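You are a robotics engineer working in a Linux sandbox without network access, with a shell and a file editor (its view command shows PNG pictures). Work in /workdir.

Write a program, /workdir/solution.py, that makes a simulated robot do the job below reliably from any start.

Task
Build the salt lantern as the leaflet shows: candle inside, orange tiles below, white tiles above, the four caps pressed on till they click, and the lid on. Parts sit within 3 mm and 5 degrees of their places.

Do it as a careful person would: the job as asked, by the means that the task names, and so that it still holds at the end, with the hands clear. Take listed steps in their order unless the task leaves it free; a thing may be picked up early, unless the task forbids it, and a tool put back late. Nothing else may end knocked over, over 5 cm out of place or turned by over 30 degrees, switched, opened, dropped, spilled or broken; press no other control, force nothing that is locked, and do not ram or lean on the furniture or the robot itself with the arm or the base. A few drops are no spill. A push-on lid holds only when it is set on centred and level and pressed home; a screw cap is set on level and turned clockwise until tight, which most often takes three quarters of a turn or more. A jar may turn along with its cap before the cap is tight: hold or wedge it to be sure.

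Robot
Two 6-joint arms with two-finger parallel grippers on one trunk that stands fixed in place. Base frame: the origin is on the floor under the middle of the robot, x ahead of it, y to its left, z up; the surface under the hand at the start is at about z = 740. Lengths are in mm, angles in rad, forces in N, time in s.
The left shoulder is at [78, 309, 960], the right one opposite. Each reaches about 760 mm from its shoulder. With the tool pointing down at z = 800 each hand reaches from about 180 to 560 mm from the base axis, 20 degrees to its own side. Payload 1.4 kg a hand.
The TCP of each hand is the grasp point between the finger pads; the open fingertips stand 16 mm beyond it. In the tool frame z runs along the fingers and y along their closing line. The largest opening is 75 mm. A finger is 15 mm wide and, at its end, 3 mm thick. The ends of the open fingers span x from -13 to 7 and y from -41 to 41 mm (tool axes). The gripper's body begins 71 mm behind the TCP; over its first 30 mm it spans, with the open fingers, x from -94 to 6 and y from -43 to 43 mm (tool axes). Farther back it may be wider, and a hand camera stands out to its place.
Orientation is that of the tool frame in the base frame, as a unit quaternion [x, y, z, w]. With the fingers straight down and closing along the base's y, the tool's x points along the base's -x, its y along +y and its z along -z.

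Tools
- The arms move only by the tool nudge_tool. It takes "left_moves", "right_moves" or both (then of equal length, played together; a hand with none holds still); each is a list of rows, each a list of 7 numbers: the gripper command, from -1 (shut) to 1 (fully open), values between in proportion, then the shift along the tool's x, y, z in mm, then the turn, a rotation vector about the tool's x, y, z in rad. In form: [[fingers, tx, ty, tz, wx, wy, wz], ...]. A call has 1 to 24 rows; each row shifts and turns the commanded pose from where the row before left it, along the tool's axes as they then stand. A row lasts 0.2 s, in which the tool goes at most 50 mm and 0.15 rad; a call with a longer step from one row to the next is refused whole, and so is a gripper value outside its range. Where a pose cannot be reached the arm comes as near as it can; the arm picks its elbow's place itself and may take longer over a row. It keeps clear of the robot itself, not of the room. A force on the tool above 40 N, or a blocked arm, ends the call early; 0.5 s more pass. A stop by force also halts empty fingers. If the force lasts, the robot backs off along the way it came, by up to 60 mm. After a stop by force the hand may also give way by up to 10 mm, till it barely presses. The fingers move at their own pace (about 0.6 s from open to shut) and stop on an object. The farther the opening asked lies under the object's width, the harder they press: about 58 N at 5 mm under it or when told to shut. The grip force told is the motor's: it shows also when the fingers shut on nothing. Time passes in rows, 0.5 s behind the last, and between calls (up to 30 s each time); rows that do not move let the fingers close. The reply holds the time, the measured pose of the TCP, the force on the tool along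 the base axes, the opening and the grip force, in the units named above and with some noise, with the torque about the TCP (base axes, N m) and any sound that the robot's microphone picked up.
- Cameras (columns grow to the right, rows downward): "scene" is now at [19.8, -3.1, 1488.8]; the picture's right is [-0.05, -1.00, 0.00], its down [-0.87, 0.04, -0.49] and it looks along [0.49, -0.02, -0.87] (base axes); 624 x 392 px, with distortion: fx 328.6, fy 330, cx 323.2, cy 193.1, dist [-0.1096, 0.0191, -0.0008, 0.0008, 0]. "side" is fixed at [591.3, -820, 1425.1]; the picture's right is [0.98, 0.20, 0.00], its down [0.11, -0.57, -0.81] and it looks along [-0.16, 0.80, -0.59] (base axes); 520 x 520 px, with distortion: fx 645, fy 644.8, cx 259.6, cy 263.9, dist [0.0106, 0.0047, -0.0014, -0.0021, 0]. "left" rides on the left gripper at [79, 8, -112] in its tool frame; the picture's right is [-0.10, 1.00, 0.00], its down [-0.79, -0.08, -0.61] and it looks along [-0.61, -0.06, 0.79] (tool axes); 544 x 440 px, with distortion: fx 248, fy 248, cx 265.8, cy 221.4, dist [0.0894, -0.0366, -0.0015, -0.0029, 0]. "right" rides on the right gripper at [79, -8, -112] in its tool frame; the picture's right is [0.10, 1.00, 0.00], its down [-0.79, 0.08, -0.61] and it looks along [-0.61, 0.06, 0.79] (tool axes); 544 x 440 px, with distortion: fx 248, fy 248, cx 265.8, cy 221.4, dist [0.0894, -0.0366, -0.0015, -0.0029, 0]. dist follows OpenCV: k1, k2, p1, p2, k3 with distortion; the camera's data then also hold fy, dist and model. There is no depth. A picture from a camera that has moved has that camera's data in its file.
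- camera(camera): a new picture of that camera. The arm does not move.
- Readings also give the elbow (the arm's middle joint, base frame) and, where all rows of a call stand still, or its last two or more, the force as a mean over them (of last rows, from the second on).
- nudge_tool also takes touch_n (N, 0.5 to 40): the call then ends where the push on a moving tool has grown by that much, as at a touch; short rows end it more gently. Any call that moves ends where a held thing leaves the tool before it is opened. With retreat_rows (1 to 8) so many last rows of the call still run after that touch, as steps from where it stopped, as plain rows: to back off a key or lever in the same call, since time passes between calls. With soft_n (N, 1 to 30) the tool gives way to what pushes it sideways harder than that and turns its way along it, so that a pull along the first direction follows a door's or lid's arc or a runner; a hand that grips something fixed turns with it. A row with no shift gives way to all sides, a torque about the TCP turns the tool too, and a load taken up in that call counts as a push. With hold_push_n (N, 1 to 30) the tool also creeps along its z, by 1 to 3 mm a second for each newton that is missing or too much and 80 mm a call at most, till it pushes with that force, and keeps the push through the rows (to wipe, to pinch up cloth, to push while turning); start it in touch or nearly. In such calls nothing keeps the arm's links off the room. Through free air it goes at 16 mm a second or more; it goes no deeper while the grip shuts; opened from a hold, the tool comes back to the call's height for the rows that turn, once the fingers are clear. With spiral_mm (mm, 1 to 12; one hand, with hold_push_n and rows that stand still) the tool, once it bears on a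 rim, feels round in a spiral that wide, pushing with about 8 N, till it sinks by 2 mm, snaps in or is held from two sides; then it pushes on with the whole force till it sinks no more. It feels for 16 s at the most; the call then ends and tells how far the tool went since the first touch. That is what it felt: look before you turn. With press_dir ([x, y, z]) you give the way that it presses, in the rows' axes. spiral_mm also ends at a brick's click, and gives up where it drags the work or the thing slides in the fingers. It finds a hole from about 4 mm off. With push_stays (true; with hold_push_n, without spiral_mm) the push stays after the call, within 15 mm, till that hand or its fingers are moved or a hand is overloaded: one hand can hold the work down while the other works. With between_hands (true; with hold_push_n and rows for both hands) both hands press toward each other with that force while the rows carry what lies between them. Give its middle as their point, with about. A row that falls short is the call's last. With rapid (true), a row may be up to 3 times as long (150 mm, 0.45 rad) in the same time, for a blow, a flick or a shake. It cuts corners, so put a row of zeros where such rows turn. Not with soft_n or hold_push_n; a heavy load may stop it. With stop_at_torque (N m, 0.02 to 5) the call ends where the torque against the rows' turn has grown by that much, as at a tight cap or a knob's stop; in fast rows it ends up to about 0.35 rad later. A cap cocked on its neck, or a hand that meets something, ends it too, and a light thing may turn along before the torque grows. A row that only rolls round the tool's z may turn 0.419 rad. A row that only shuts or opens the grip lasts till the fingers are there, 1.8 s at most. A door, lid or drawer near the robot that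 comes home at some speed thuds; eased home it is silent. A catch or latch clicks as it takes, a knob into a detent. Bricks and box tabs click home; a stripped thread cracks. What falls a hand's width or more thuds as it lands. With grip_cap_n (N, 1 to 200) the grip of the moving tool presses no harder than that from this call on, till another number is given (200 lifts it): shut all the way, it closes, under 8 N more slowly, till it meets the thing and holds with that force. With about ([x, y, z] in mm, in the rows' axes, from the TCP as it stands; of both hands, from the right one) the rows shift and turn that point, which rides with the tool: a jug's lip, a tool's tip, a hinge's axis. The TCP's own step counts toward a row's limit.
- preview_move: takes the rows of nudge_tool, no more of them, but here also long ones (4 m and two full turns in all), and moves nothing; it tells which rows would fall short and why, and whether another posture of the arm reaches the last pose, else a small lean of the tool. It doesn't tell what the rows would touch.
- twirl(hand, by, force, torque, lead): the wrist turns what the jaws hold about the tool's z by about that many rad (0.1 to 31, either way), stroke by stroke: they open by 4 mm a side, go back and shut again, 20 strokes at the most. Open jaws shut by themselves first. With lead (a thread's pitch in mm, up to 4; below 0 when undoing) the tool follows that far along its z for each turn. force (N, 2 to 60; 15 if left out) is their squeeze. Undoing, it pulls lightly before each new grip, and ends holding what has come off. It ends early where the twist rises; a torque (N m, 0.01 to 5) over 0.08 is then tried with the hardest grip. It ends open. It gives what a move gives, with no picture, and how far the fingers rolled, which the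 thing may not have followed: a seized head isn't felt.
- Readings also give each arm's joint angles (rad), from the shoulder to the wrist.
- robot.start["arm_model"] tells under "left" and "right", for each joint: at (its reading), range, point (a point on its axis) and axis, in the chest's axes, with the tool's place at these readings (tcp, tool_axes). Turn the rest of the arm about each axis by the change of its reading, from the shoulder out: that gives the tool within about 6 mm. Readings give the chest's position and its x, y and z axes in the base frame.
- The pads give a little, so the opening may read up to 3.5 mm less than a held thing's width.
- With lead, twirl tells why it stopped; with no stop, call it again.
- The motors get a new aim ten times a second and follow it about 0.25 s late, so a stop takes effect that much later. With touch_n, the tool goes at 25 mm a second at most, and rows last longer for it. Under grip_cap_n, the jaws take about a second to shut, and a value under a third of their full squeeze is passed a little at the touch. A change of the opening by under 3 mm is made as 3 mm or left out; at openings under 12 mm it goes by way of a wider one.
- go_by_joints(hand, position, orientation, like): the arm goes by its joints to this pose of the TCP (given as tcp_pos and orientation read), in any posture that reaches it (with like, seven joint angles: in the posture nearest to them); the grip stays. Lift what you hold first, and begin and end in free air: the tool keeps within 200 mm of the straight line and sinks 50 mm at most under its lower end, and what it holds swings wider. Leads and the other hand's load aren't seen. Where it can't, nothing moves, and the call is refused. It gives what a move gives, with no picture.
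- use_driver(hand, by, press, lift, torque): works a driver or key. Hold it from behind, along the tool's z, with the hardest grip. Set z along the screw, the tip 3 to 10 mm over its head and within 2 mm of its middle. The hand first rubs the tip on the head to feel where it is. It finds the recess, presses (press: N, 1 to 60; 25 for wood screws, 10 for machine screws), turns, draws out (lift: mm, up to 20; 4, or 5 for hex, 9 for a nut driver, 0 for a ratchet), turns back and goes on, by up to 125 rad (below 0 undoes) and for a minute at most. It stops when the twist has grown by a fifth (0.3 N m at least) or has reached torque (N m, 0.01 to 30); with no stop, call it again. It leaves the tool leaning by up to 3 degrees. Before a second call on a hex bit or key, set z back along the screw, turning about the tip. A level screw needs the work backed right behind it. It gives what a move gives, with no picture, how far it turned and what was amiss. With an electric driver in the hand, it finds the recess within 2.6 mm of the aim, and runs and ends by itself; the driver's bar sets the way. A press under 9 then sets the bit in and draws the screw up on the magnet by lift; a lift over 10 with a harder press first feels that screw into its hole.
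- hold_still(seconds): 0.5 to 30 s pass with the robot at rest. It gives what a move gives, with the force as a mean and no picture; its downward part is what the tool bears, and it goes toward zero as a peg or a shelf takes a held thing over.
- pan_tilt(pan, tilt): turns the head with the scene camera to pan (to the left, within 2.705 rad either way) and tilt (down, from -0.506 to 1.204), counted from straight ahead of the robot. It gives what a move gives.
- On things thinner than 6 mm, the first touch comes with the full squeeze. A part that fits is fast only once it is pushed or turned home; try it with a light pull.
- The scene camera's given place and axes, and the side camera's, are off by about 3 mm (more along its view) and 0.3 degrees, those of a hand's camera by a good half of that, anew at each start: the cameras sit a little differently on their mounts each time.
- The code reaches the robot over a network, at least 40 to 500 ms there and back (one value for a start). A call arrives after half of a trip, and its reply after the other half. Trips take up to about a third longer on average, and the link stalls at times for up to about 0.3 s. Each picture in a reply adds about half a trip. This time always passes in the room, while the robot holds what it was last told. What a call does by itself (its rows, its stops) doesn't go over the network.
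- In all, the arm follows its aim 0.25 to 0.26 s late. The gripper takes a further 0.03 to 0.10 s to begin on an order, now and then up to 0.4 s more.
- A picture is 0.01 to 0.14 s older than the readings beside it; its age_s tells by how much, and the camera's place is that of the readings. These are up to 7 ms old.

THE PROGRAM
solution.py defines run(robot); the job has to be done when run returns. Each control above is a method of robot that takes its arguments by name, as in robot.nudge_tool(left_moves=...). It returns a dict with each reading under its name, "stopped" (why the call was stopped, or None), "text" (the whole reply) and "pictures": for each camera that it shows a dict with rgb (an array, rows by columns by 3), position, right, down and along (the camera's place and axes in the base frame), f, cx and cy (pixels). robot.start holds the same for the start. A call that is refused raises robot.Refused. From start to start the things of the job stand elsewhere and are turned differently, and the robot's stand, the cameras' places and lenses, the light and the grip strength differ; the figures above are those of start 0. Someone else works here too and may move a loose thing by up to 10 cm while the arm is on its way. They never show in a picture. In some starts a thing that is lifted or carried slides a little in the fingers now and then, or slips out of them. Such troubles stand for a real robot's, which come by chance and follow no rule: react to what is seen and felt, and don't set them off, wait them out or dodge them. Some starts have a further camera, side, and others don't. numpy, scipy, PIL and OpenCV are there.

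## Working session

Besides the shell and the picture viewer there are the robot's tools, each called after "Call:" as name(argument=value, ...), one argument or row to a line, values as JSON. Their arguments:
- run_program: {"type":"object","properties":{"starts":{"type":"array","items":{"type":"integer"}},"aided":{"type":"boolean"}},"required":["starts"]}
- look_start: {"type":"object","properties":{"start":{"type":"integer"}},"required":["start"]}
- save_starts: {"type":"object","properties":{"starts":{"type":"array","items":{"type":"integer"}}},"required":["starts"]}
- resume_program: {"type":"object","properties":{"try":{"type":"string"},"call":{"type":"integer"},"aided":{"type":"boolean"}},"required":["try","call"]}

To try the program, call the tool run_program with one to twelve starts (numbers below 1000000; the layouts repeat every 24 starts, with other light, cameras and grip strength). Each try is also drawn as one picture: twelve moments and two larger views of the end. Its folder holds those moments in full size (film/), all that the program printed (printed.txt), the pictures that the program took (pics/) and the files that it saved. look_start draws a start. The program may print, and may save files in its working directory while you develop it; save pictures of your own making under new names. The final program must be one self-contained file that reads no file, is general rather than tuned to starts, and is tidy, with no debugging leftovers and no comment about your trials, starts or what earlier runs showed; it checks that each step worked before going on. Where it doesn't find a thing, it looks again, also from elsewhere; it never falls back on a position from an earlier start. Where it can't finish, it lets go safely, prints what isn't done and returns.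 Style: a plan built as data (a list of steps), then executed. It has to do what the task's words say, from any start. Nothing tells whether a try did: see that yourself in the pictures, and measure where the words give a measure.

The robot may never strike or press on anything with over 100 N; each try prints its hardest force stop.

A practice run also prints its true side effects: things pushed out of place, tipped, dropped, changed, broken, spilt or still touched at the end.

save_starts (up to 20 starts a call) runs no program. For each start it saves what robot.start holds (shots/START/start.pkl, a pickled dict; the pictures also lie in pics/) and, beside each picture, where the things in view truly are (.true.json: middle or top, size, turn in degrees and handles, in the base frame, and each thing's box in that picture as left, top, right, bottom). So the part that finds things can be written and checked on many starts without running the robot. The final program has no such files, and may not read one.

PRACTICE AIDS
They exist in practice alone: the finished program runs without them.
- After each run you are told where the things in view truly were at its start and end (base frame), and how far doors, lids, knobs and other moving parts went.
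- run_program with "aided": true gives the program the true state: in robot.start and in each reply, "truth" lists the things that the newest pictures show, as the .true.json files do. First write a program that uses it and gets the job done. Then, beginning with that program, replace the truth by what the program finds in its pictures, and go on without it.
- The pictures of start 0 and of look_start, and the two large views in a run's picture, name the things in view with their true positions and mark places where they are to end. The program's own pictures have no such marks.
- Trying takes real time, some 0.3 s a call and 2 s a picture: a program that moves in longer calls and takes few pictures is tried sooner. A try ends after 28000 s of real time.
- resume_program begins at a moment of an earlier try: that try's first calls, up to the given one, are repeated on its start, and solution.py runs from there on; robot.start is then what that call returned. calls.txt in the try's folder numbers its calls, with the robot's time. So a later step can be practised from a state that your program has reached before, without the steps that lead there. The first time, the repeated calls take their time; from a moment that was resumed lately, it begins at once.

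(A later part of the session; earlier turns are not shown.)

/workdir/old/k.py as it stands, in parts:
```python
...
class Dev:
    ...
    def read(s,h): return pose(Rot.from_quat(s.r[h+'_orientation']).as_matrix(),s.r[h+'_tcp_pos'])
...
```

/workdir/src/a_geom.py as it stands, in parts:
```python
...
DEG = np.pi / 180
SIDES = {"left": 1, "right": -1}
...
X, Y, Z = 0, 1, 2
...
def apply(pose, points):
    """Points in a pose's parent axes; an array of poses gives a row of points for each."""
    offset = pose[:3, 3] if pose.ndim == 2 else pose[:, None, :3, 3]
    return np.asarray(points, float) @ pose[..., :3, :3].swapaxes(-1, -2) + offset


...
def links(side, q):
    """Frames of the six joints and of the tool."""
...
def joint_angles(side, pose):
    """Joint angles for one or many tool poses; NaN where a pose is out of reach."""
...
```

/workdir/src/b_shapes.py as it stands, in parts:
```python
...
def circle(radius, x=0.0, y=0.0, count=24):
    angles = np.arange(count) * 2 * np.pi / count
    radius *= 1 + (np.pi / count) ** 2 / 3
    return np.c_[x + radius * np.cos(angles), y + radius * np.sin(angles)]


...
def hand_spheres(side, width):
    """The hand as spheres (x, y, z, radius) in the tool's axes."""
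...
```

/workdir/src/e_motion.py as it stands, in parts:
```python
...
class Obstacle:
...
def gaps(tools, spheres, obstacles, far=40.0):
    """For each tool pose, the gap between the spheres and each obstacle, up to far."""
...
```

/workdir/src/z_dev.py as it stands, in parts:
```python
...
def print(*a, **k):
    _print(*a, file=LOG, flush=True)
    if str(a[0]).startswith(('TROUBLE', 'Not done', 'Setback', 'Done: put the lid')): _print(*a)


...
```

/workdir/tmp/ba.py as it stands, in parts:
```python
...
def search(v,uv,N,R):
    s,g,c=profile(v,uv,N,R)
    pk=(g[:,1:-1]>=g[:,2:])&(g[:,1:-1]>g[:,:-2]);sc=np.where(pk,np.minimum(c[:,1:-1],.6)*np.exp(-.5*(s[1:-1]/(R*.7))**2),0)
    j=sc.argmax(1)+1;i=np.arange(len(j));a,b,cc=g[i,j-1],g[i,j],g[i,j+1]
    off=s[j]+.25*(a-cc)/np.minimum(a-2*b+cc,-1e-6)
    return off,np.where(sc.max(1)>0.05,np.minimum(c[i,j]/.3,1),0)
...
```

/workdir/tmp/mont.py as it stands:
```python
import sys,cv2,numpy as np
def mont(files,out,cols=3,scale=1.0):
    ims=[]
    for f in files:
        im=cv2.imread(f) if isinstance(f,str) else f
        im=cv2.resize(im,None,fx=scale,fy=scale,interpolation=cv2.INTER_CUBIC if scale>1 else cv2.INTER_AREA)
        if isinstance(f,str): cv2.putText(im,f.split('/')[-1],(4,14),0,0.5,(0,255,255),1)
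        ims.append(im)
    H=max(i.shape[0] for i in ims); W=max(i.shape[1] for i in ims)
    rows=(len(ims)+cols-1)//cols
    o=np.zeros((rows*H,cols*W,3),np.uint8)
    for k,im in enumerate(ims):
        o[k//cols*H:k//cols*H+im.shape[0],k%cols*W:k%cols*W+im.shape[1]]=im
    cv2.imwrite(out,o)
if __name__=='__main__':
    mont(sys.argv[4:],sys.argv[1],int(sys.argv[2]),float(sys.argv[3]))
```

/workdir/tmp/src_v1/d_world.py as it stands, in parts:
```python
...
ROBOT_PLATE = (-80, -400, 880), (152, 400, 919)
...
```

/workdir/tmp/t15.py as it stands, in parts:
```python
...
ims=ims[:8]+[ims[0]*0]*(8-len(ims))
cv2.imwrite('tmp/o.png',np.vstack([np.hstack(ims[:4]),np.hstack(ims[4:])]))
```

```bash
cd /workdir && cat > tmp/t21.py <<'E'
from lib import *
o=pickle.load(open('runs/020_start9/probe.pkl','rb'))
D=[(s,P,"robot's body" in t,t) for s,P,t in o if "robot's body" in t or t.startswith('every')]
obs=[Obstacle(np.eye(4),np.array([b],float)) for b in (ROBOT_PLATE,((-100, -370, 900), (120, 370, 1500)))]
F=[]
for s,P,y,t in D:
    sp=hand_spheres(s,75);groups=[sp[:-12],sp[-12:-11],sp[-11:-3],sp[-3:]]
    F.append(np.concatenate([gaps(P[None],g,obs,200)[0] for g in groups]))
F=np.array(F);Y=np.array([d[2] for d in D])
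if __name__=='__main__':
  m=F.min(1)
  for lo in range(-40,80,8):
    k=(m>=lo)&(m<lo+8);print(lo,k.sum(),Y[k].sum(),np.bincount(F[k&Y].argmin(1),minlength=8),np.bincount(F[k&~Y].argmin(1),minlength=8))
  for i in np.flatnonzero(Y&(m>20)):
    s,P,y,t=D[i];print(s,P[:3,3],F[i].round(),joint_angles(s,P),apply(P,(86,0,-121)),re.search('short by [\d.]+',t)[0])
E
OMP_NUM_THREADS=1 python3 tmp/t21.py 2>&1 | tail -70
```

```text
/workdir/tmp/t21.py:15: SyntaxWarning: invalid escape sequence '\d'
  s,P,y,t=D[i];print(s,P[:3,3],F[i].round(),joint_angles(s,P),apply(P,(86,0,-121)),re.search('short by [\d.]+',t)[0])
-40 40 35 [ 0  0 15  2  0  0  9  9] [0 0 2 3 0 0 0 0]
-32 66 45 [ 0  6 11  9  4  0  9  6] [ 0  0 10  7  1  0  0  3]
-24 101 60 [31  2  5  3  6  0  9  4] [ 6  4 19  6  2  0  1  3]
-16 69 31 [13  0  5  4  2  0  6  1] [11  1 14  5  2  0  0  5]
-8 53 26 [13  0  5  5  2  0  0  1] [10  0  6  8  0  0  2  1]
0 61 15 [5 0 6 0 2 0 1 1] [10  1 20 11  0  0  1  3]
8 63 10 [4 0 0 0 3 0 3 0] [19  2 15 11  0  0  3  3]
16 66 7 [4 0 1 0 0 0 2 0] [26  1 17  4  0  0  6  5]
24 71 7 [2 0 3 0 0 0 2 0] [24  1 27  4  0  1  4  3]
32 73 3 [0 0 1 0 0 0 2 0] [26  1 29  7  0  0  5  2]
40 56 0 [0 0 0 0 0 0 0 0] [22  0 19  6  0  0  9  0]
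48 87 0 [0 0 0 0 0 0 0 0] [35  0 32  5  0  0 15  0]
56 68 0 [0 0 0 0 0 0 0 0] [27  0 26  8  0  0  7  0]
64 56 0 [0 0 0 0 0 0 0 0] [26  0 24  3  0  0  3  0]
72 61 0 [0 0 0 0 0 0 0 0] [28  0 23  5  0  0  5  0]
left [234.88 388.92 745.39] [ 41.  84.  81. 118.  78. 112.  37.  75.] [-0.56  0.25  2.67  0.17  1.71  1.2 ] [255.2  288.09 852.44] short by 6.0
left [172.68 463.49 746.72] [ 37.  77.  96. 128.  55. 101.  31.  73.] [-0.65  0.32  2.64  0.21  1.68 -1.33] [117.01 508.15 876.89] short by 37.0
right [ 179.24 -471.98  793.89] [ 22.  66. 108. 138.  66. 109.  36.  79.] [-0.68  0.12  2.57  0.48  1.67 -1.39] [ 123.99 -520.03  923.03] short by 31.0
right [ 197.93 -460.44  800.57] [ 22.  66.  96. 130.  70. 110.  32.  74.] [-0.71  0.02  2.59  0.49  2.02  1.46] [ 272.28 -353.65  872.01] short by 13.0
left [173.56 543.86 842.82] [46. 84. 30. 66. 39. 74. 47. 33.] [-1.3  -0.29  2.93 -0.35  1.22 -0.29] [ 76.16 432.01 849.16] short by 43.0
right [ 312.01 -259.71  813.92] [ 66. 101.  35.  68.  36.  73.  35.  37.] [ 0.42 -0.12  2.9  -0.32  2.11  0.57] [ 173.14 -209.82  830.1 ] short by 10.0
left [264.79  -2.84 775.66] [41. 78. 35. 65. 33. 70. 30. 44.] [ 1.03  0.4   2.35 -0.17  1.76  0.29] [156.7   84.42 827.99] short by 22.0
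left [228.28  73.51 765.54] [ 24.  60.  68. 104.  55.  89.  23.  51.] [ 0.82  0.23  2.69 -0.32  1.27 -0.47] [200.73 210.45 815.81] short by 5.0
right [ 314.54 -444.08  873.73] [ 76. 111.  26.  71.  38.  82.  62.  41.] [-0.76 -0.28  2.79 -0.22  1.02 -0.43] [ 166.61 -432.32  869.9 ] short by 7.0
right [ 223.6  -436.35  783.68] [ 29.  73. 130. 166.  80. 122.  37.  81.] [-0.86  0.17  2.52  0.55  1.11 -1.8 ] [ 143.59 -540.56  852.77] short by 13.0
left [ 280.02 -187.95  779.75] [52. 89. 34. 70. 42. 80. 49. 64.] [1.19 0.91 1.38 0.35 1.83 0.43] [ 174.1  -100.15  835.5 ] short by 4.0
right [ 314.59 -181.63  807.87] [ 77. 112.  32.  66.  37.  74.  43.  47.] [ 0.53 -0.03  2.83 -0.4   1.8   0.25] [ 171.45 -210.1   835.02] short by 5.0
right [ 213.8  -406.6   756.13] [ 26.  66.  80. 121.  50.  93.  31.  63.] [-0.5   0.16  2.7   0.26  1.43 -1.49] [ 157.31 -491.93  863.66] short by 13.0
right [291.45 110.01 784.63] [ 67. 105.  41.  66.  29.  66.  21.  33.] [1.21 0.81 1.54 0.56 2.25 1.21] [147.93 121.79 820.72] short by 38.0
```

```bash
cd /workdir && cat > tmp/t22.py <<'E'
from t21 import *
from scipy.optimize import least_squares,minimize
P=np.array([d[1] for d in D]);sg=np.array([SIDES[d[0]] for d in D])
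short=np.array([float(re.search(r'short by ([\d.]+)',d[3])[1]) if d[2] else 0 for d in D]);two=np.array(['row 1' in d[3] for d in D])
def sd(p,b):
    # box: x<=b0, |y|<=b1, b2<=z<=b3
    q=np.stack([p[...,0]-b[0],abs(p[...,1])-b[1],np.maximum(b[2]-p[...,2],p[...,2]-b[3])],-1)
    return np.linalg.norm(q.clip(0),axis=-1)+q.max(-1).clip(None,0)
def model(v):
    S=v[8:].reshape(-1,4);p=apply(P,S[:,:3])
    return np.minimum(sd(p,v[:4]),sd(p,v[4:8]))-S[:,3]
def loss(v):
    g=model(v).min(1)
    return np.r_[np.where(Y,(g+3).clip(0),(g+3).clip(None,0)),0.15*((-g-short)*(Y&~two&(short<40))),0.05*(v-v0)]
v0=np.array([152,400,880,919,120,370,900,1500, 86,0,-121,40, 30,0,-121,35,-44,0,-90,60,-44,0,-160,50,-10,0,-30,30,-44,0,-240,40.])
best=None
for k in range(12):
    r=least_squares(loss,v0+np.random.default_rng(k).normal(size=len(v0))*10,loss='soft_l1',f_scale=3)
    g=model(r.x).min(1);print(r.cost,(Y&(g>0)).sum(),(~Y&(g<-6)).sum())
    if best is None or r.cost<best.cost: best=r
print(best.x.reshape(-1,4));g=model(best.x);print(np.bincount(g.argmin(1)[Y]));g=g.min(1)
print(np.sort(g[Y])[-20:],np.sort(g[~Y])[:30])
E
OMP_NUM_THREADS=1 python3 tmp/t22.py 2>&1 | tail -40
```

```text
/workdir/tmp/t21.py:15: SyntaxWarning: invalid escape sequence '\d'
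  s,P,y,t=D[i];print(s,P[:3,3],F[i].round(),joint_angles(s,P),apply(P,(86,0,-121)),re.search('short by [\d.]+',t)[0])
1416.8613012519777 23 23
1195.8003122606056 26 26
2646.1712065639367 38 44
1434.7261332925582 26 30
1249.1412852895874 21 26
1568.7863781124697 26 26
1828.3316854228583 32 36
1905.1523727513 29 36
1248.1955304794735 24 26
1536.2541447527342 21 21
1084.239107546699 22 23
1996.2531188556661 32 36
[[ 226.39  481.35  781.68  929.22]
 [ 199.9   423.79 1058.8  1501.47]
 [  76.15   -1.85 -125.45  -44.16]
 [ 110.85   17.46  -28.46  -61.71]
 [ -23.99   -3.65  -61.89   -4.2 ]
 [ -41.18   16.25 -127.99   -2.73]
 [ -30.51    3.22    0.67  -26.34]
 [ -15.24   37.39 -209.91  -57.3 ]]
[ 43  23 173  58  31]
[ 0.85  0.87  0.89  1.55  1.6   1.76  2.64  3.11  3.71  3.92  3.93  5.1   5.11  5.92  7.37  7.84  9.54 13.08 14.77 20.45] [-21.27 -15.07 -13.66 -11.62 -11.11 -11.06 -10.69  -9.5   -8.92  -8.78  -8.78  -8.74  -8.49  -8.02  -7.9   -7.53  -7.32  -7.32  -7.29  -7.05  -6.91  -6.46  -6.18  -5.85  -5.82  -5.81  -5.78
  -5.6   -5.48  -5.38]
```

View /workdir/runs/020_start9/film.png

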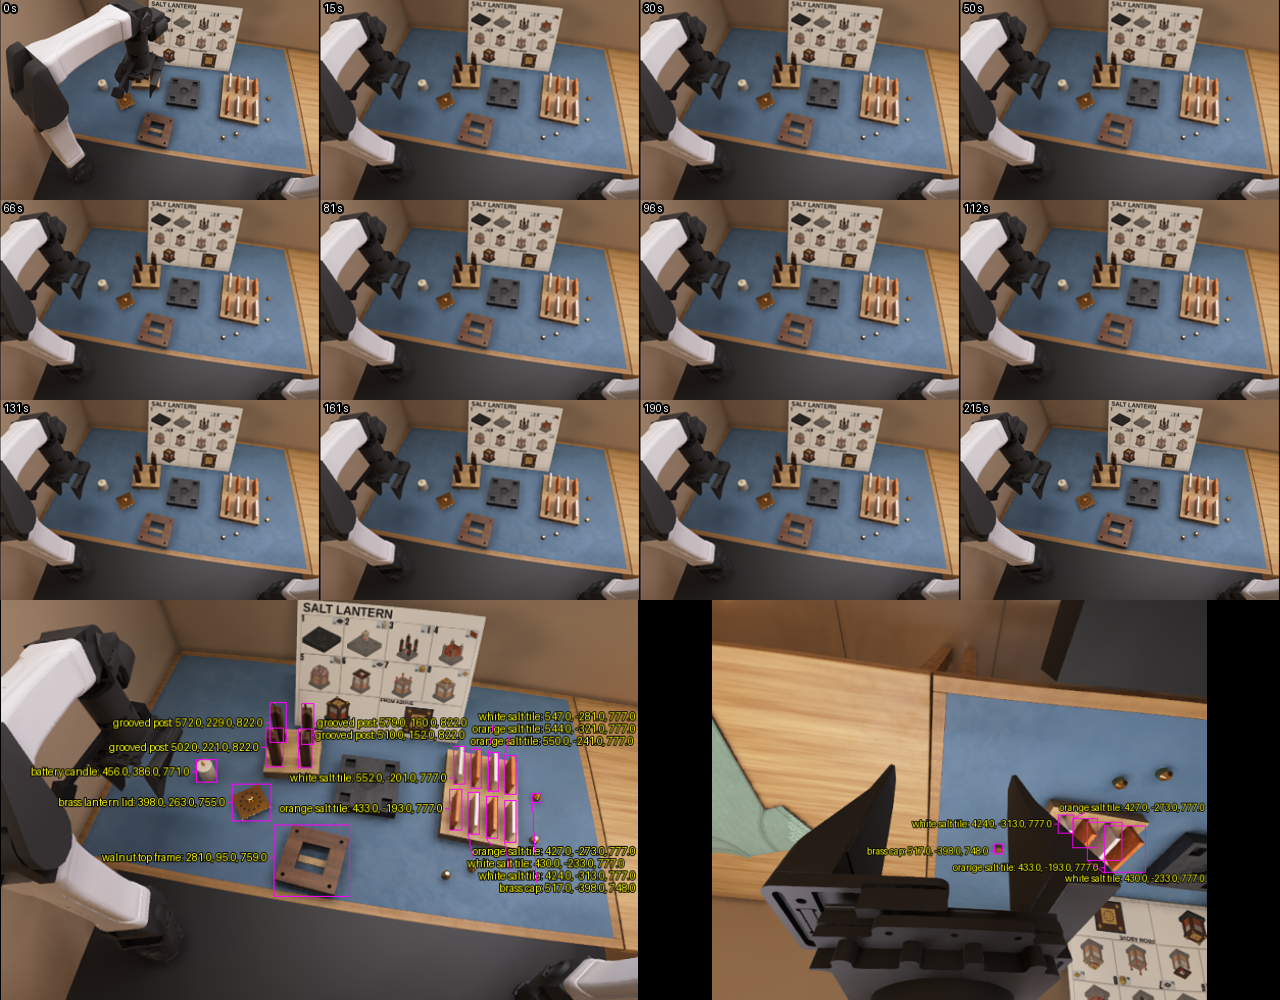

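```bash
cd /workdir && cat > tmp/t23.py <<'E'
from t21 import *
P=np.array([d[1] for d in D])
ims=[]
for pt in [(86,0,-121),(-44,0,-150),(-44,0,-85)]:
    p=apply(P,[pt])[:,0];im=np.full((400,500,3),255,np.uint8)
    for x in range(50,300,50): cv2.line(im,((x-50)*2,0),((x-50)*2,400),(200,200,200));cv2.putText(im,str(x),((x-50)*2,12),0,.4,0)
    for z in range(800,1000,50): cv2.line(im,(0,(980-z)*2),(500,(980-z)*2),(200,200,200));cv2.putText(im,str(z),(0,(980-z)*2),0,.4,0)
    k=(abs(p[:,1])<340)&((F[:,[0,3,4,7]].min(1)>-100))
    if pt[0]>0: k&=(p[:,0]<apply(P,[(-44,0,-150)])[:,0,0]-75)
    else: k&=(p[:,0]<apply(P,[(86,0,-121)])[:,0,0]+10)
    for q,y in zip(p[k],Y[k]): cv2.circle(im,(int((q[0]-50)*2),int((980-q[2])*2)),3 if abs(q[1])<150 else 2,(0,0,255) if y else (0,150,0),-1)
    ims.append(im)
cv2.imwrite('tmp/o.png',np.hstack(ims))
E
OMP_NUM_THREADS=1 python3 tmp/t23.py 2>&1 | tail -4
```

```text
/workdir/tmp/t21.py:15: SyntaxWarning: invalid escape sequence '\d'
  s,P,y,t=D[i];print(s,P[:3,3],F[i].round(),joint_angles(s,P),apply(P,(86,0,-121)),re.search('short by [\d.]+',t)[0])
```

View /workdir/tmp/o.png

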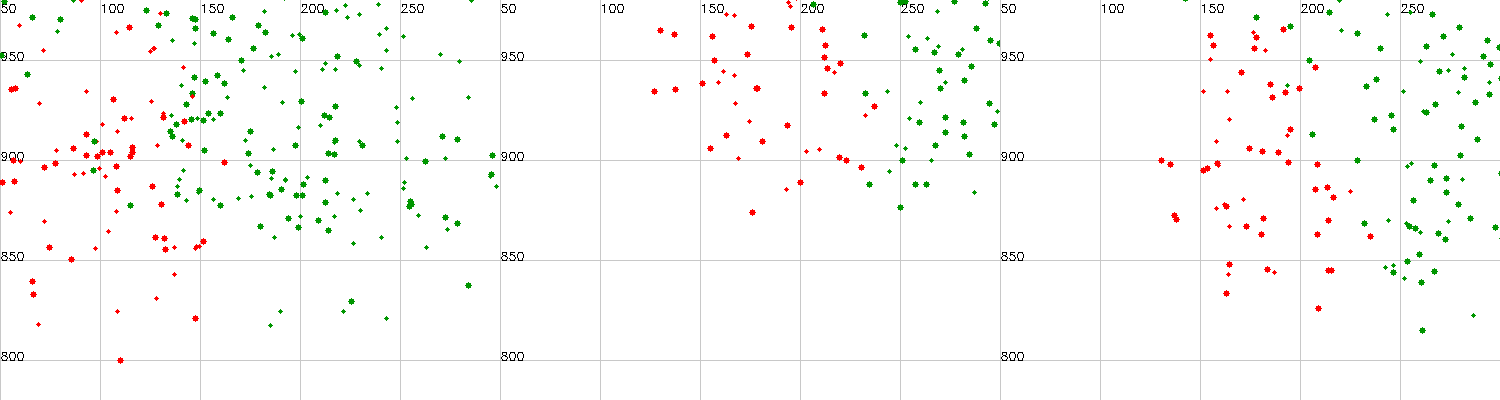

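```bash
cd /workdir && sed -i "s/re.search('short/re.search(r'short/" tmp/t21.py && cat > tmp/t22.py <<'E'
from t21 import *
from scipy.optimize import least_squares
P=np.array([d[1] for d in D]);sg=np.array([SIDES[d[0]] for d in D])
short=np.array([float(re.search(r'short by ([\d.]+)',d[3])[1]) if d[2] else 0 for d in D]);two=np.array(['row 1' in d[3] for d in D])
rad=np.array([float(re.search(r'and ([\d.]+) rad',d[3])[1]) if d[2] else 0 for d in D])
P[:,:3,3]+=short[:,None]*np.array([110,0,70])/np.hypot(110,70)
B=Y&~two&(rad<0.02)
print(B.sum(),Y.sum(),np.percentile(rad[Y],[25,50,75,90]))
ims=[]
for pt in [(86,0,-121),(-44,0,-150),(-44,0,-85)]:
    p=apply(P,[pt])[:,0];im=np.full((500,500,3),255,np.uint8)
    for x in range(50,300,50): cv2.line(im,((x-50)*2,0),((x-50)*2,500),(200,200,200));cv2.putText(im,str(x),((x-50)*2,12),0,.4,0)
    for z in range(800,1050,50): cv2.line(im,(0,(1030-z)*2),(500,(1030-z)*2),(200,200,200));cv2.putText(im,str(z),(0,(1030-z)*2),0,.4,0)
    k=(abs(p[:,1])<400)&B
    if pt[0]>0: k&=(p[:,0]<apply(P,[(-44,0,-150)])[:,0,0]-45)
    else: k&=(p[:,0]<apply(P,[(86,0,-121)])[:,0,0]+10)
    for q,y in zip(p[k],Y[k]): cv2.circle(im,(int((q[0]-50)*2),int((1030-q[2])*2)),3,(0,0,255) if abs(q[1])<200 else (255,0,0),-1)
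    ims.append(im)
cv2.imwrite('tmp/o.png',np.hstack(ims))
def sd(p,b):
    q=np.stack([p[...,0]-b[0],abs(p[...,1])-b[1],p[...,2]-b[2]],-1)
    return np.linalg.norm(q.clip(0),axis=-1)+q.max(-1).clip(None,0)
def model(v):
    S=v[4:].reshape(-1,4);p=apply(P,S[:,:3])
    return sd(p,v[:3])-S[:,3]
def loss(v):
    g=model(v).min(1)
    return np.r_[g[B],g[~Y].clip(None,0),0.1*(v-v0)]
v0=np.array([160,430,870,0, 86,0,-121,20,-44,0,-90,60,-44,0,-160,50,-10,0,-30,30,-44,0,-240,40.])
best=None
for k in range(10):
    r=least_squares(loss,v0+np.random.default_rng(k).normal(size=len(v0))*10,loss='soft_l1',f_scale=2)
    if best is None or r.cost<best.cost: best=r
print(best.cost,best.x.reshape(-1,4));g=model(best.x);print(np.bincount(g.argmin(1)[B]));g=g.min(1)
print(np.percentile(g[B],[1,10,25,50,75,90,99]),np.sort(g[~Y])[:30])
E
OMP_NUM_THREADS=1 python3 tmp/t22.py 2>&1 | tail -40
```

```text
315 328 [0. 0. 0. 0.]
6649.92091069863 [[ 272.34  518.83  962.91   -0.  ]
 [  87.14    1.95 -118.28  -93.15]
 [ -38.59    0.43  -91.34  -39.99]
 [ -59.79   12.88 -154.5   -52.4 ]
 [ -13.38    2.14  -16.1   -61.71]
 [ -81.74    5.56 -257.84  -11.58]]
[ 80  91   2 142]
[-22.16  -7.5   -2.73   0.73   5.04  31.15  92.35] [-26.14 -20.42 -17.37  -9.75  -8.66  -8.03  -7.97  -7.19  -7.07  -7.04  -6.78  -5.94  -5.9   -5.75  -5.75  -5.71  -5.65  -5.53  -3.98  -3.93  -3.9   -3.74  -3.57  -1.88  -1.87  -1.8   -1.63
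  -1.55  -1.46  -1.19]
```

View /workdir/tmp/o.png

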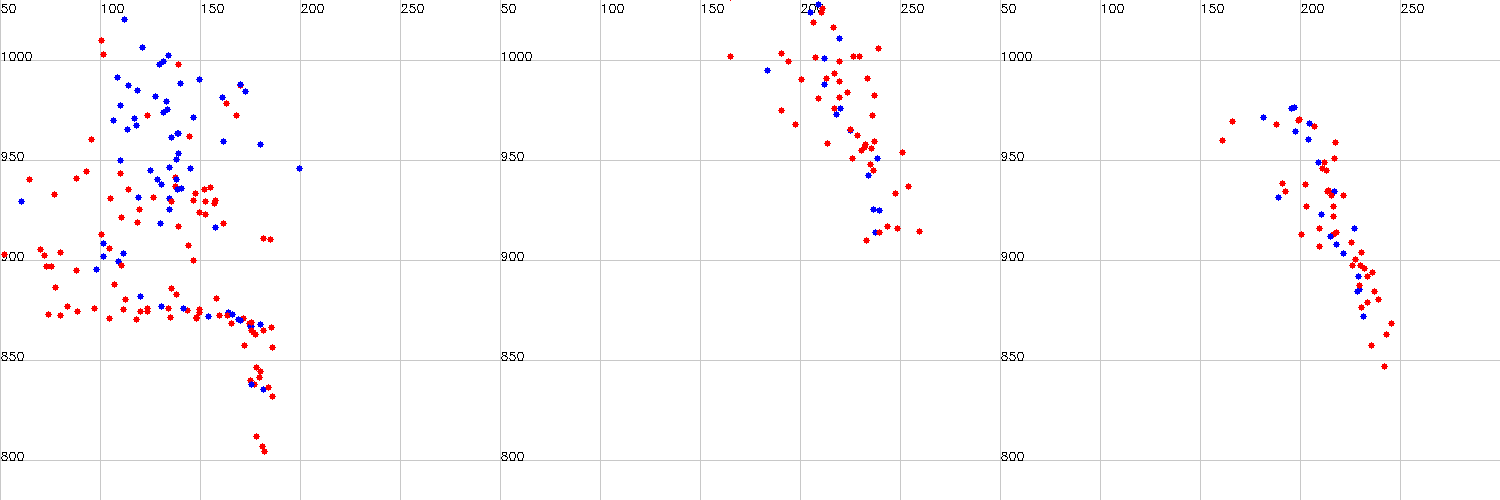

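```bash
cd /workdir && python3 - <<'E'
s=open('tmp/t22.py').read()
s=s[:s.index('ims=[]')]+'''
def sd(p,b):
    q=np.stack([p[...,0]-b[0],abs(p[...,1])-b[1],p[...,2]-b[2]],-1)
    return np.linalg.norm(q.clip(0),axis=-1)+q.max(-1).clip(None,0)
SP={s:hand_spheres(s,75) for s in SIDES}
pts=np.array([apply(p,SP[d[0]][:,:3]) for p,d in zip(P,D)]);R=SP['left'][:,3]
g=sd(pts,(160,450,850))-R
m=g.min(1);a=g.argmin(1)
if __name__=='__main__':
  print(np.histogram(m[B],np.arange(-30,120,6)));print(np.sort(m[~Y])[:30])
  for i in np.flatnonzero(B&(m>16))[:90]:
    s=D[i][0];q=joint_angles(s,P[i]);L=links(s,q)
    print(s[0],P[i][:3,3].round(),'h%.0f t%.0f'%(np.arctan2(-P[i][0,1],P[i][1,1])/DEG,np.arcsin(-P[i][2,0])/DEG),'%.0f'%m[i],q,'w',L[4][:3,3].round(),'j4',L[3][:3,3].round(),'cam',apply(P[i],(86,0,-121)).round(),short[i])
'''
open('tmp/t22.py','w').write(s)
E
OMP_NUM_THREADS=1 python3 tmp/t22.py 2>&1 | tail -100
```

```text
315 328 [0. 0. 0. 0.]
(array([  0,   0,   1,   1,   5, 118, 123,  14,   4,   6,   2,   4,   4,   1,   2,   4,   4,   4,   3,   1,   1,   2,   5,   1]), array([-30, -24, -18, -12,  -6,   0,   6,  12,  18,  24,  30,  36,  42,  48,  54,  60,  66,  72,  78,  84,  90,  96, 102, 108, 114]))
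[-18.56 -16.72 -15.71 -12.43  -8.72  -8.27  -7.92  -6.79  -4.44  -2.11  -1.25   0.49   1.92   2.5    2.79   2.91   3.11   3.12   3.14   3.63   3.68   3.89   4.11   4.13   4.3    4.44   4.52
   4.67   5.06   5.21]
r [ 254. -220.  874.] h29 t32 63 [ 0.35 -0.54  2.7   0.43  1.49 -0.14] w [ 210. -245. 1038.] j4 [ 174. -258. 1101.] cam [ 135. -287.  931.] 31.0
r [ 197. -337.  841.] h3 t-3 27 [-0.18 -0.11  2.53  0.78  1.58 -0.23] w [ 251. -334. 1004.] j4 [ 255. -335. 1078.] cam [ 118. -341.  967.] 14.0
r [ 248. -420.  975.] h-25 t50 119 [-0.67 -0.86  2.54  0.6   1.4  -0.15] w [ 159. -378. 1116.] j4 [ 115. -343. 1164.] cam [ 114. -357.  987.] 81.0
r [ 211. -325.  876.] h-1 t-4 44 [-0.12 -0.13  2.39  0.95  1.58 -0.11] w [ 267. -326. 1038.] j4 [ 272. -326. 1112.] cam [ 134. -324. 1002.] 4.0
r [ 249. -234.  950.] h38 t57 75 [-0.05 -1.05  2.73  0.6   0.99 -0.43] w [ 157. -305. 1077.] j4 [ 101. -302. 1124.] cam [ 131. -325.  943.] 12.0
l [266. 231. 890.] h-16 t36 70 [ 0.34 -0.61  2.68  0.44  1.61  0.06] w [ 207.  247. 1051.] j4 [ 166.  262. 1111.] cam [131. 269. 938.] 62.0
r [ 187. -270.  928.] h-46 t21 60 [ 0.37 -0.66  2.46  1.19  1.91  1.15] w [ 174. -256. 1099.] j4 [ 163. -260. 1172.] cam [ 101. -180. 1010.] 8.0
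r [ 200. -301.  905.] h66 t24 37 [-0.19 -0.59  2.52  1.11  1.17 -1.32] w [ 189. -325. 1075.] j4 [ 182. -324. 1148.] cam [ 147. -417.  981.] 18.0
r [ 275. -327.  975.] h-11 t45 131 [-0.08 -0.81  2.49  0.68  1.64  0.07] w [ 190. -311. 1124.] j4 [ 138. -307. 1176.] cam [ 132. -300.  999.] 88.0
l [201. 432. 934.] h70 t55 64 [-0.26 -0.94  2.73  0.66  2.31  0.68] w [ 162.  327. 1065.] j4 [ 117.  315. 1122.] cam [150. 293. 932.] 10.0
l [200. 374. 861.] h13 t3 25 [-0.44 -0.22  2.5   0.8   1.56 -0.21] w [ 234.  382. 1029.] j4 [ 230.  380. 1103.] cam [110. 353. 977.] 49.0
r [ 202. -382.  790.] h-6 t9 17 [-0.48 -0.07  2.73  0.33  1.51 -0.38] w [ 219. -384.  961.] j4 [ 209. -379. 1034.] cam [  98. -371.  895.] 29.0
l [254. 162. 802.] h-105 t-8 16 [ 0.85  0.29  2.31  0.62  1.68 -0.98] w [236.  99. 961.] j4 [ 240.   95. 1035.] cam [272. 229. 933.] 66.0
r [ 217. -193.  822.] h-2 t25 27 [ 0.71 -0.31  2.76  0.36  1.86  0.7 ] w [ 186. -191.  991.] j4 [ 168. -207. 1061.] cam [  88. -188.  895.] 39.0
l [197. 375. 968.] h-105 t-14 102 [ 0.04 -0.65  2.37  1.36  1.81 -1.8 ] w [ 176.  296. 1119.] j4 [ 172.  296. 1193.] cam [ 211.  428. 1106.] 48.0
r [ 200. -339.  885.] h95 t10 18 [-0.18 -0.47  2.54  1.12  1.4  -1.84] w [ 198. -325. 1056.] j4 [ 202. -325. 1130.] cam [ 209. -444.  989.] 24.0
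l [237. 436. 961.] h29 t51 102 [-0.78 -0.89  2.62  0.54  1.35 -0.18] w [ 147.  386. 1100.] j4 [ 107.  346. 1147.] cam [107. 364. 970.] 45.0
l [268. 336. 892.] h8 t26 95 [-0.18 -0.45  2.55  0.6   1.55 -0.04] w [ 236.  332. 1061.] j4 [ 204.  326. 1127.] cam [139. 318. 963.] 54.0
r [ 276. -324.  977.] h-4 t47 130 [-0.14 -0.84  2.5   0.67  1.52 -0.04] w [ 186. -317. 1123.] j4 [ 132. -310. 1174.] cam [ 130. -313.  998.] 99.0
l [215. 211. 864.] h-47 t24 23 [ 0.47 -0.52  2.68  0.59  1.43 -0.33] w [ 197.  231. 1034.] j4 [ 172.  243. 1102.] cam [129. 305. 940.] 9.0
l [258. 383. 943.] h11 t46 97 [-0.54 -0.83  2.62  0.58  1.32 -0.25] w [ 171.  366. 1090.] j4 [ 126.  340. 1143.] cam [114. 356. 965.] 105.0
l [244. 431. 948.] h40 t42 104 [-0.57 -0.73  2.54  0.59  1.65  0.09] w [ 183.  380. 1101.] j4 [ 142.  353. 1155.] cam [133. 338. 979.] 39.0
l [268. 349. 935.] h-0 t56 63 [-0.48 -1.02  2.79  0.45  1.17 -0.29] w [ 154.  349. 1064.] j4 [ 102.  322. 1109.] cam [119. 349. 931.] 67.0
l [255. 103. 814.] h-120 t-3 18 [ 0.96  0.31  2.19  0.67  1.61 -1.14] w [229.  59. 978.] j4 [ 229.   58. 1052.] cam [295. 173. 939.] 20.0
r [269.  69. 781.] h126 t3 17 [ 1.13  0.83  1.46  0.83  1.53 -1.06] w [248.  98. 949.] j4 [ 247.   96. 1023.] cam [322.  -6. 897.] 12.0
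r [ 227. -238.  922.] h37 t29 70 [ 0.26 -0.7   2.54  0.82  1.39 -0.34] w [ 192. -265. 1088.] j4 [ 158. -274. 1154.] cam [ 119. -319.  985.] 56.0
r [ 236. -339.  952.] h-21 t27 106 [-0.18 -0.66  2.4   0.93  1.65  0.16] w [ 201. -326. 1120.] j4 [ 168. -320. 1186.] cam [ 112. -292. 1020.] 32.0
r [ 281. -317.  957.] h-14 t42 120 [ 0.01 -0.73  2.51  0.64  1.74  0.19] w [ 204. -299. 1109.] j4 [ 155. -299. 1165.] cam [ 140. -283.  988.] 69.0
l [274. 360. 897.] h21 t39 68 [-0.23 -0.65  2.7   0.41  1.66  0.11] w [ 208.  334. 1053.] j4 [ 162.  324. 1111.] cam [141. 308. 936.] 50.0
l [254.   0. 817.] h-108 t-10 18 [ 1.13  0.7   1.59  0.98  1.68 -0.75] w [232. -67. 974.] j4 [ 236.  -75. 1047.] cam [275.  62. 951.] 23.0
l [210. 165. 865.] h-11 t39 35 [ 0.98 -0.58  2.77  0.43  2.03  0.66] w [ 141.  179. 1022.] j4 [ 121.  209. 1087.] cam [ 70. 193. 905.] 48.0
r [ 233. -366.  907.] h-48 t38 61 [-0.13 -0.74  2.65  0.7   1.98  0.6 ] w [ 189. -316. 1065.] j4 [ 152. -312. 1129.] cam [ 138. -260.  950.] 93.0
r [ 235. -253.  821.] h1 t21 35 [ 0.29 -0.33  2.77  0.35  1.67  0.26] w [ 217. -253.  992.] j4 [ 192. -260. 1061.] cam [ 112. -254.  903.] 14.0
r [ 202. -306.  917.] h-10 t2 58 [-0.07 -0.34  2.35  1.1   1.57  0.11] w [ 240. -313. 1084.] j4 [ 238. -312. 1158.] cam [ 114. -290. 1035.] 35.0
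l [227. 378. 891.] h50 t22 43 [-0.39 -0.49  2.55  0.74  1.75  0.45] w [ 213.  362. 1062.] j4 [ 191.  353. 1131.] cam [147. 283. 971.] 43.0
l [232. 450. 955.] h39 t49 103 [-0.75 -0.83  2.6   0.52  1.52 -0.05] w [ 158.  390. 1098.] j4 [ 117.  353. 1147.] cam [117. 358. 971.] 15.0
l [212. 315. 885.] h125 t10 26 [-0.19 -0.43  2.53  1.12  1.73  1.99] w [ 204.  328. 1056.] j4 [ 209.  329. 1130.] cam [272. 229. 989.] 48.0
l [242. 380. 866.] h10 t38 40 [-0.54 -0.69  2.82  0.38  1.35 -0.29] w [ 175.  368. 1024.] j4 [ 138.  346. 1084.] cam [102. 356. 908.] 10.0
l [276. 389. 942.] h23 t50 85 [-0.39 -0.83  2.67  0.42  1.58  0.  ] w [ 184.  351. 1082.] j4 [ 132.  329. 1130.] cam [139. 332. 953.] 83.0
r [ 272. -264.  875.] h1 t38 50 [ 0.23 -0.62  2.76  0.35  1.7   0.16] w [ 206. -266. 1033.] j4 [ 162. -276. 1092.] cam [ 130. -268.  918.] 46.0
r [ 226. -203.  799.] h-2 t18 20 [ 0.56 -0.12  2.72  0.28  1.74  0.58] w [ 217. -203.  971.] j4 [ 201. -213. 1042.] cam [ 107. -198.  888.] 76.0
l [173. 221. 894.] h15 t33 28 [ 0.98 -0.72  2.64  1.01  2.11  1.19] w [ 122.  207. 1058.] j4 [ 114.  220. 1130.] cam [ 40. 185. 949.] 14.0
r [ 215. -158.  866.] h43 t42 24 [ 0.74 -0.72  2.87  0.27  1.56 -0.01] w [ 158. -211. 1020.] j4 [ 122. -244. 1075.] cam [ 109. -256.  899.] 25.0
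r [ 184. -309.  941.] h74 t30 73 [-0.44 -0.57  2.39  1.41  1.06 -1.75] w [ 172. -352. 1107.] j4 [ 178. -355. 1181.] cam [ 148. -439. 1003.] 13.0
l [189. 312. 880.] h-24 t35 21 [-0.47 -0.98  2.78  0.92  1.1  -0.79] w [ 134.  337. 1042.] j4 [ 107.  324. 1109.] cam [ 61. 370. 929.] 18.0
r [ 242. -355.  950.] h-44 t54 83 [ 0.2  -0.93  2.65  0.75  2.31  0.71] w [ 163. -279. 1083.] j4 [ 118. -288. 1141.] cam [ 135. -252.  951.] 39.0
l [249. 172. 943.] h-21 t52 82 [ 0.78 -0.85  2.68  0.45  1.9   0.27] w [ 152.  208. 1080.] j4 [ 112.  248. 1128.] cam [110. 224. 950.] 21.0
l [284. 257. 991.] h-3 t59 111 [ 0.35 -0.98  2.61  0.51  1.83  0.16] w [ 164.  263. 1114.] j4 [ 105.  284. 1154.] cam [136. 264. 979.] 119.0
r [ 194. -288.  904.] h58 t23 36 [-0.07 -0.67  2.56  1.06  1.22 -1.05] w [ 182. -308. 1074.] j4 [ 167. -307. 1147.] cam [ 128. -395.  982.] 21.0
l [232. 403. 870.] h36 t16 45 [-0.54 -0.29  2.51  0.65  1.6   0.1 ] w [ 229.  401. 1042.] j4 [ 212.  390. 1114.] cam [139. 334. 963.] 14.0
l [225. 436. 939.] h60 t44 81 [-0.48 -0.75  2.58  0.63  1.95  0.43] w [ 183.  364. 1090.] j4 [ 142.  343. 1147.] cam [152. 310. 967.] 11.0
l [277. 249. 944.] h3 t43 106 [ 0.39 -0.72  2.56  0.6   1.86  0.33] w [ 195.  245. 1096.] j4 [ 151.  263. 1152.] cam [132. 242. 974.] 87.0
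r [ 235. -254.  849.] h27 t14 45 [ 0.26 -0.28  2.59  0.6   1.52 -0.2 ] w [ 238. -252. 1021.] j4 [ 222. -256. 1093.] cam [ 135. -304.  946.] 88.0
r [ 249. -325.  864.] h4 t22 77 [-0.16 -0.42  2.63  0.57  1.49 -0.21] w [ 229. -327. 1035.] j4 [ 203. -323. 1104.] cam [ 125. -334.  945.] 92.0
r [ 211. -303.  805.] h2 t-6 42 [-0.01  0.1   2.52  0.63  1.57 -0.04] w [ 273. -302.  966.] j4 [ 281. -302. 1040.] cam [ 139. -306.  935.] 27.0
r [ 236. -328.  851.] h1 t7 67 [-0.14 -0.18  2.51  0.69  1.55 -0.15] w [ 259. -328. 1022.] j4 [ 250. -327. 1095.] cam [ 136. -329.  961.] 10.0
l [274. 234. 912.] h-22 t44 72 [ 0.25 -0.75  2.71  0.42  1.48 -0.1 ] w [ 196.  265. 1063.] j4 [ 147.  278. 1117.] cam [138. 288. 940.] 95.0
r [ 261. -287.  957.] h-1 t35 138 [ 0.1  -0.71  2.45  0.79  1.64  0.1 ] w [ 202. -286. 1118.] j4 [ 160. -290. 1179.] cam [ 121. -284. 1006.] 73.0
```

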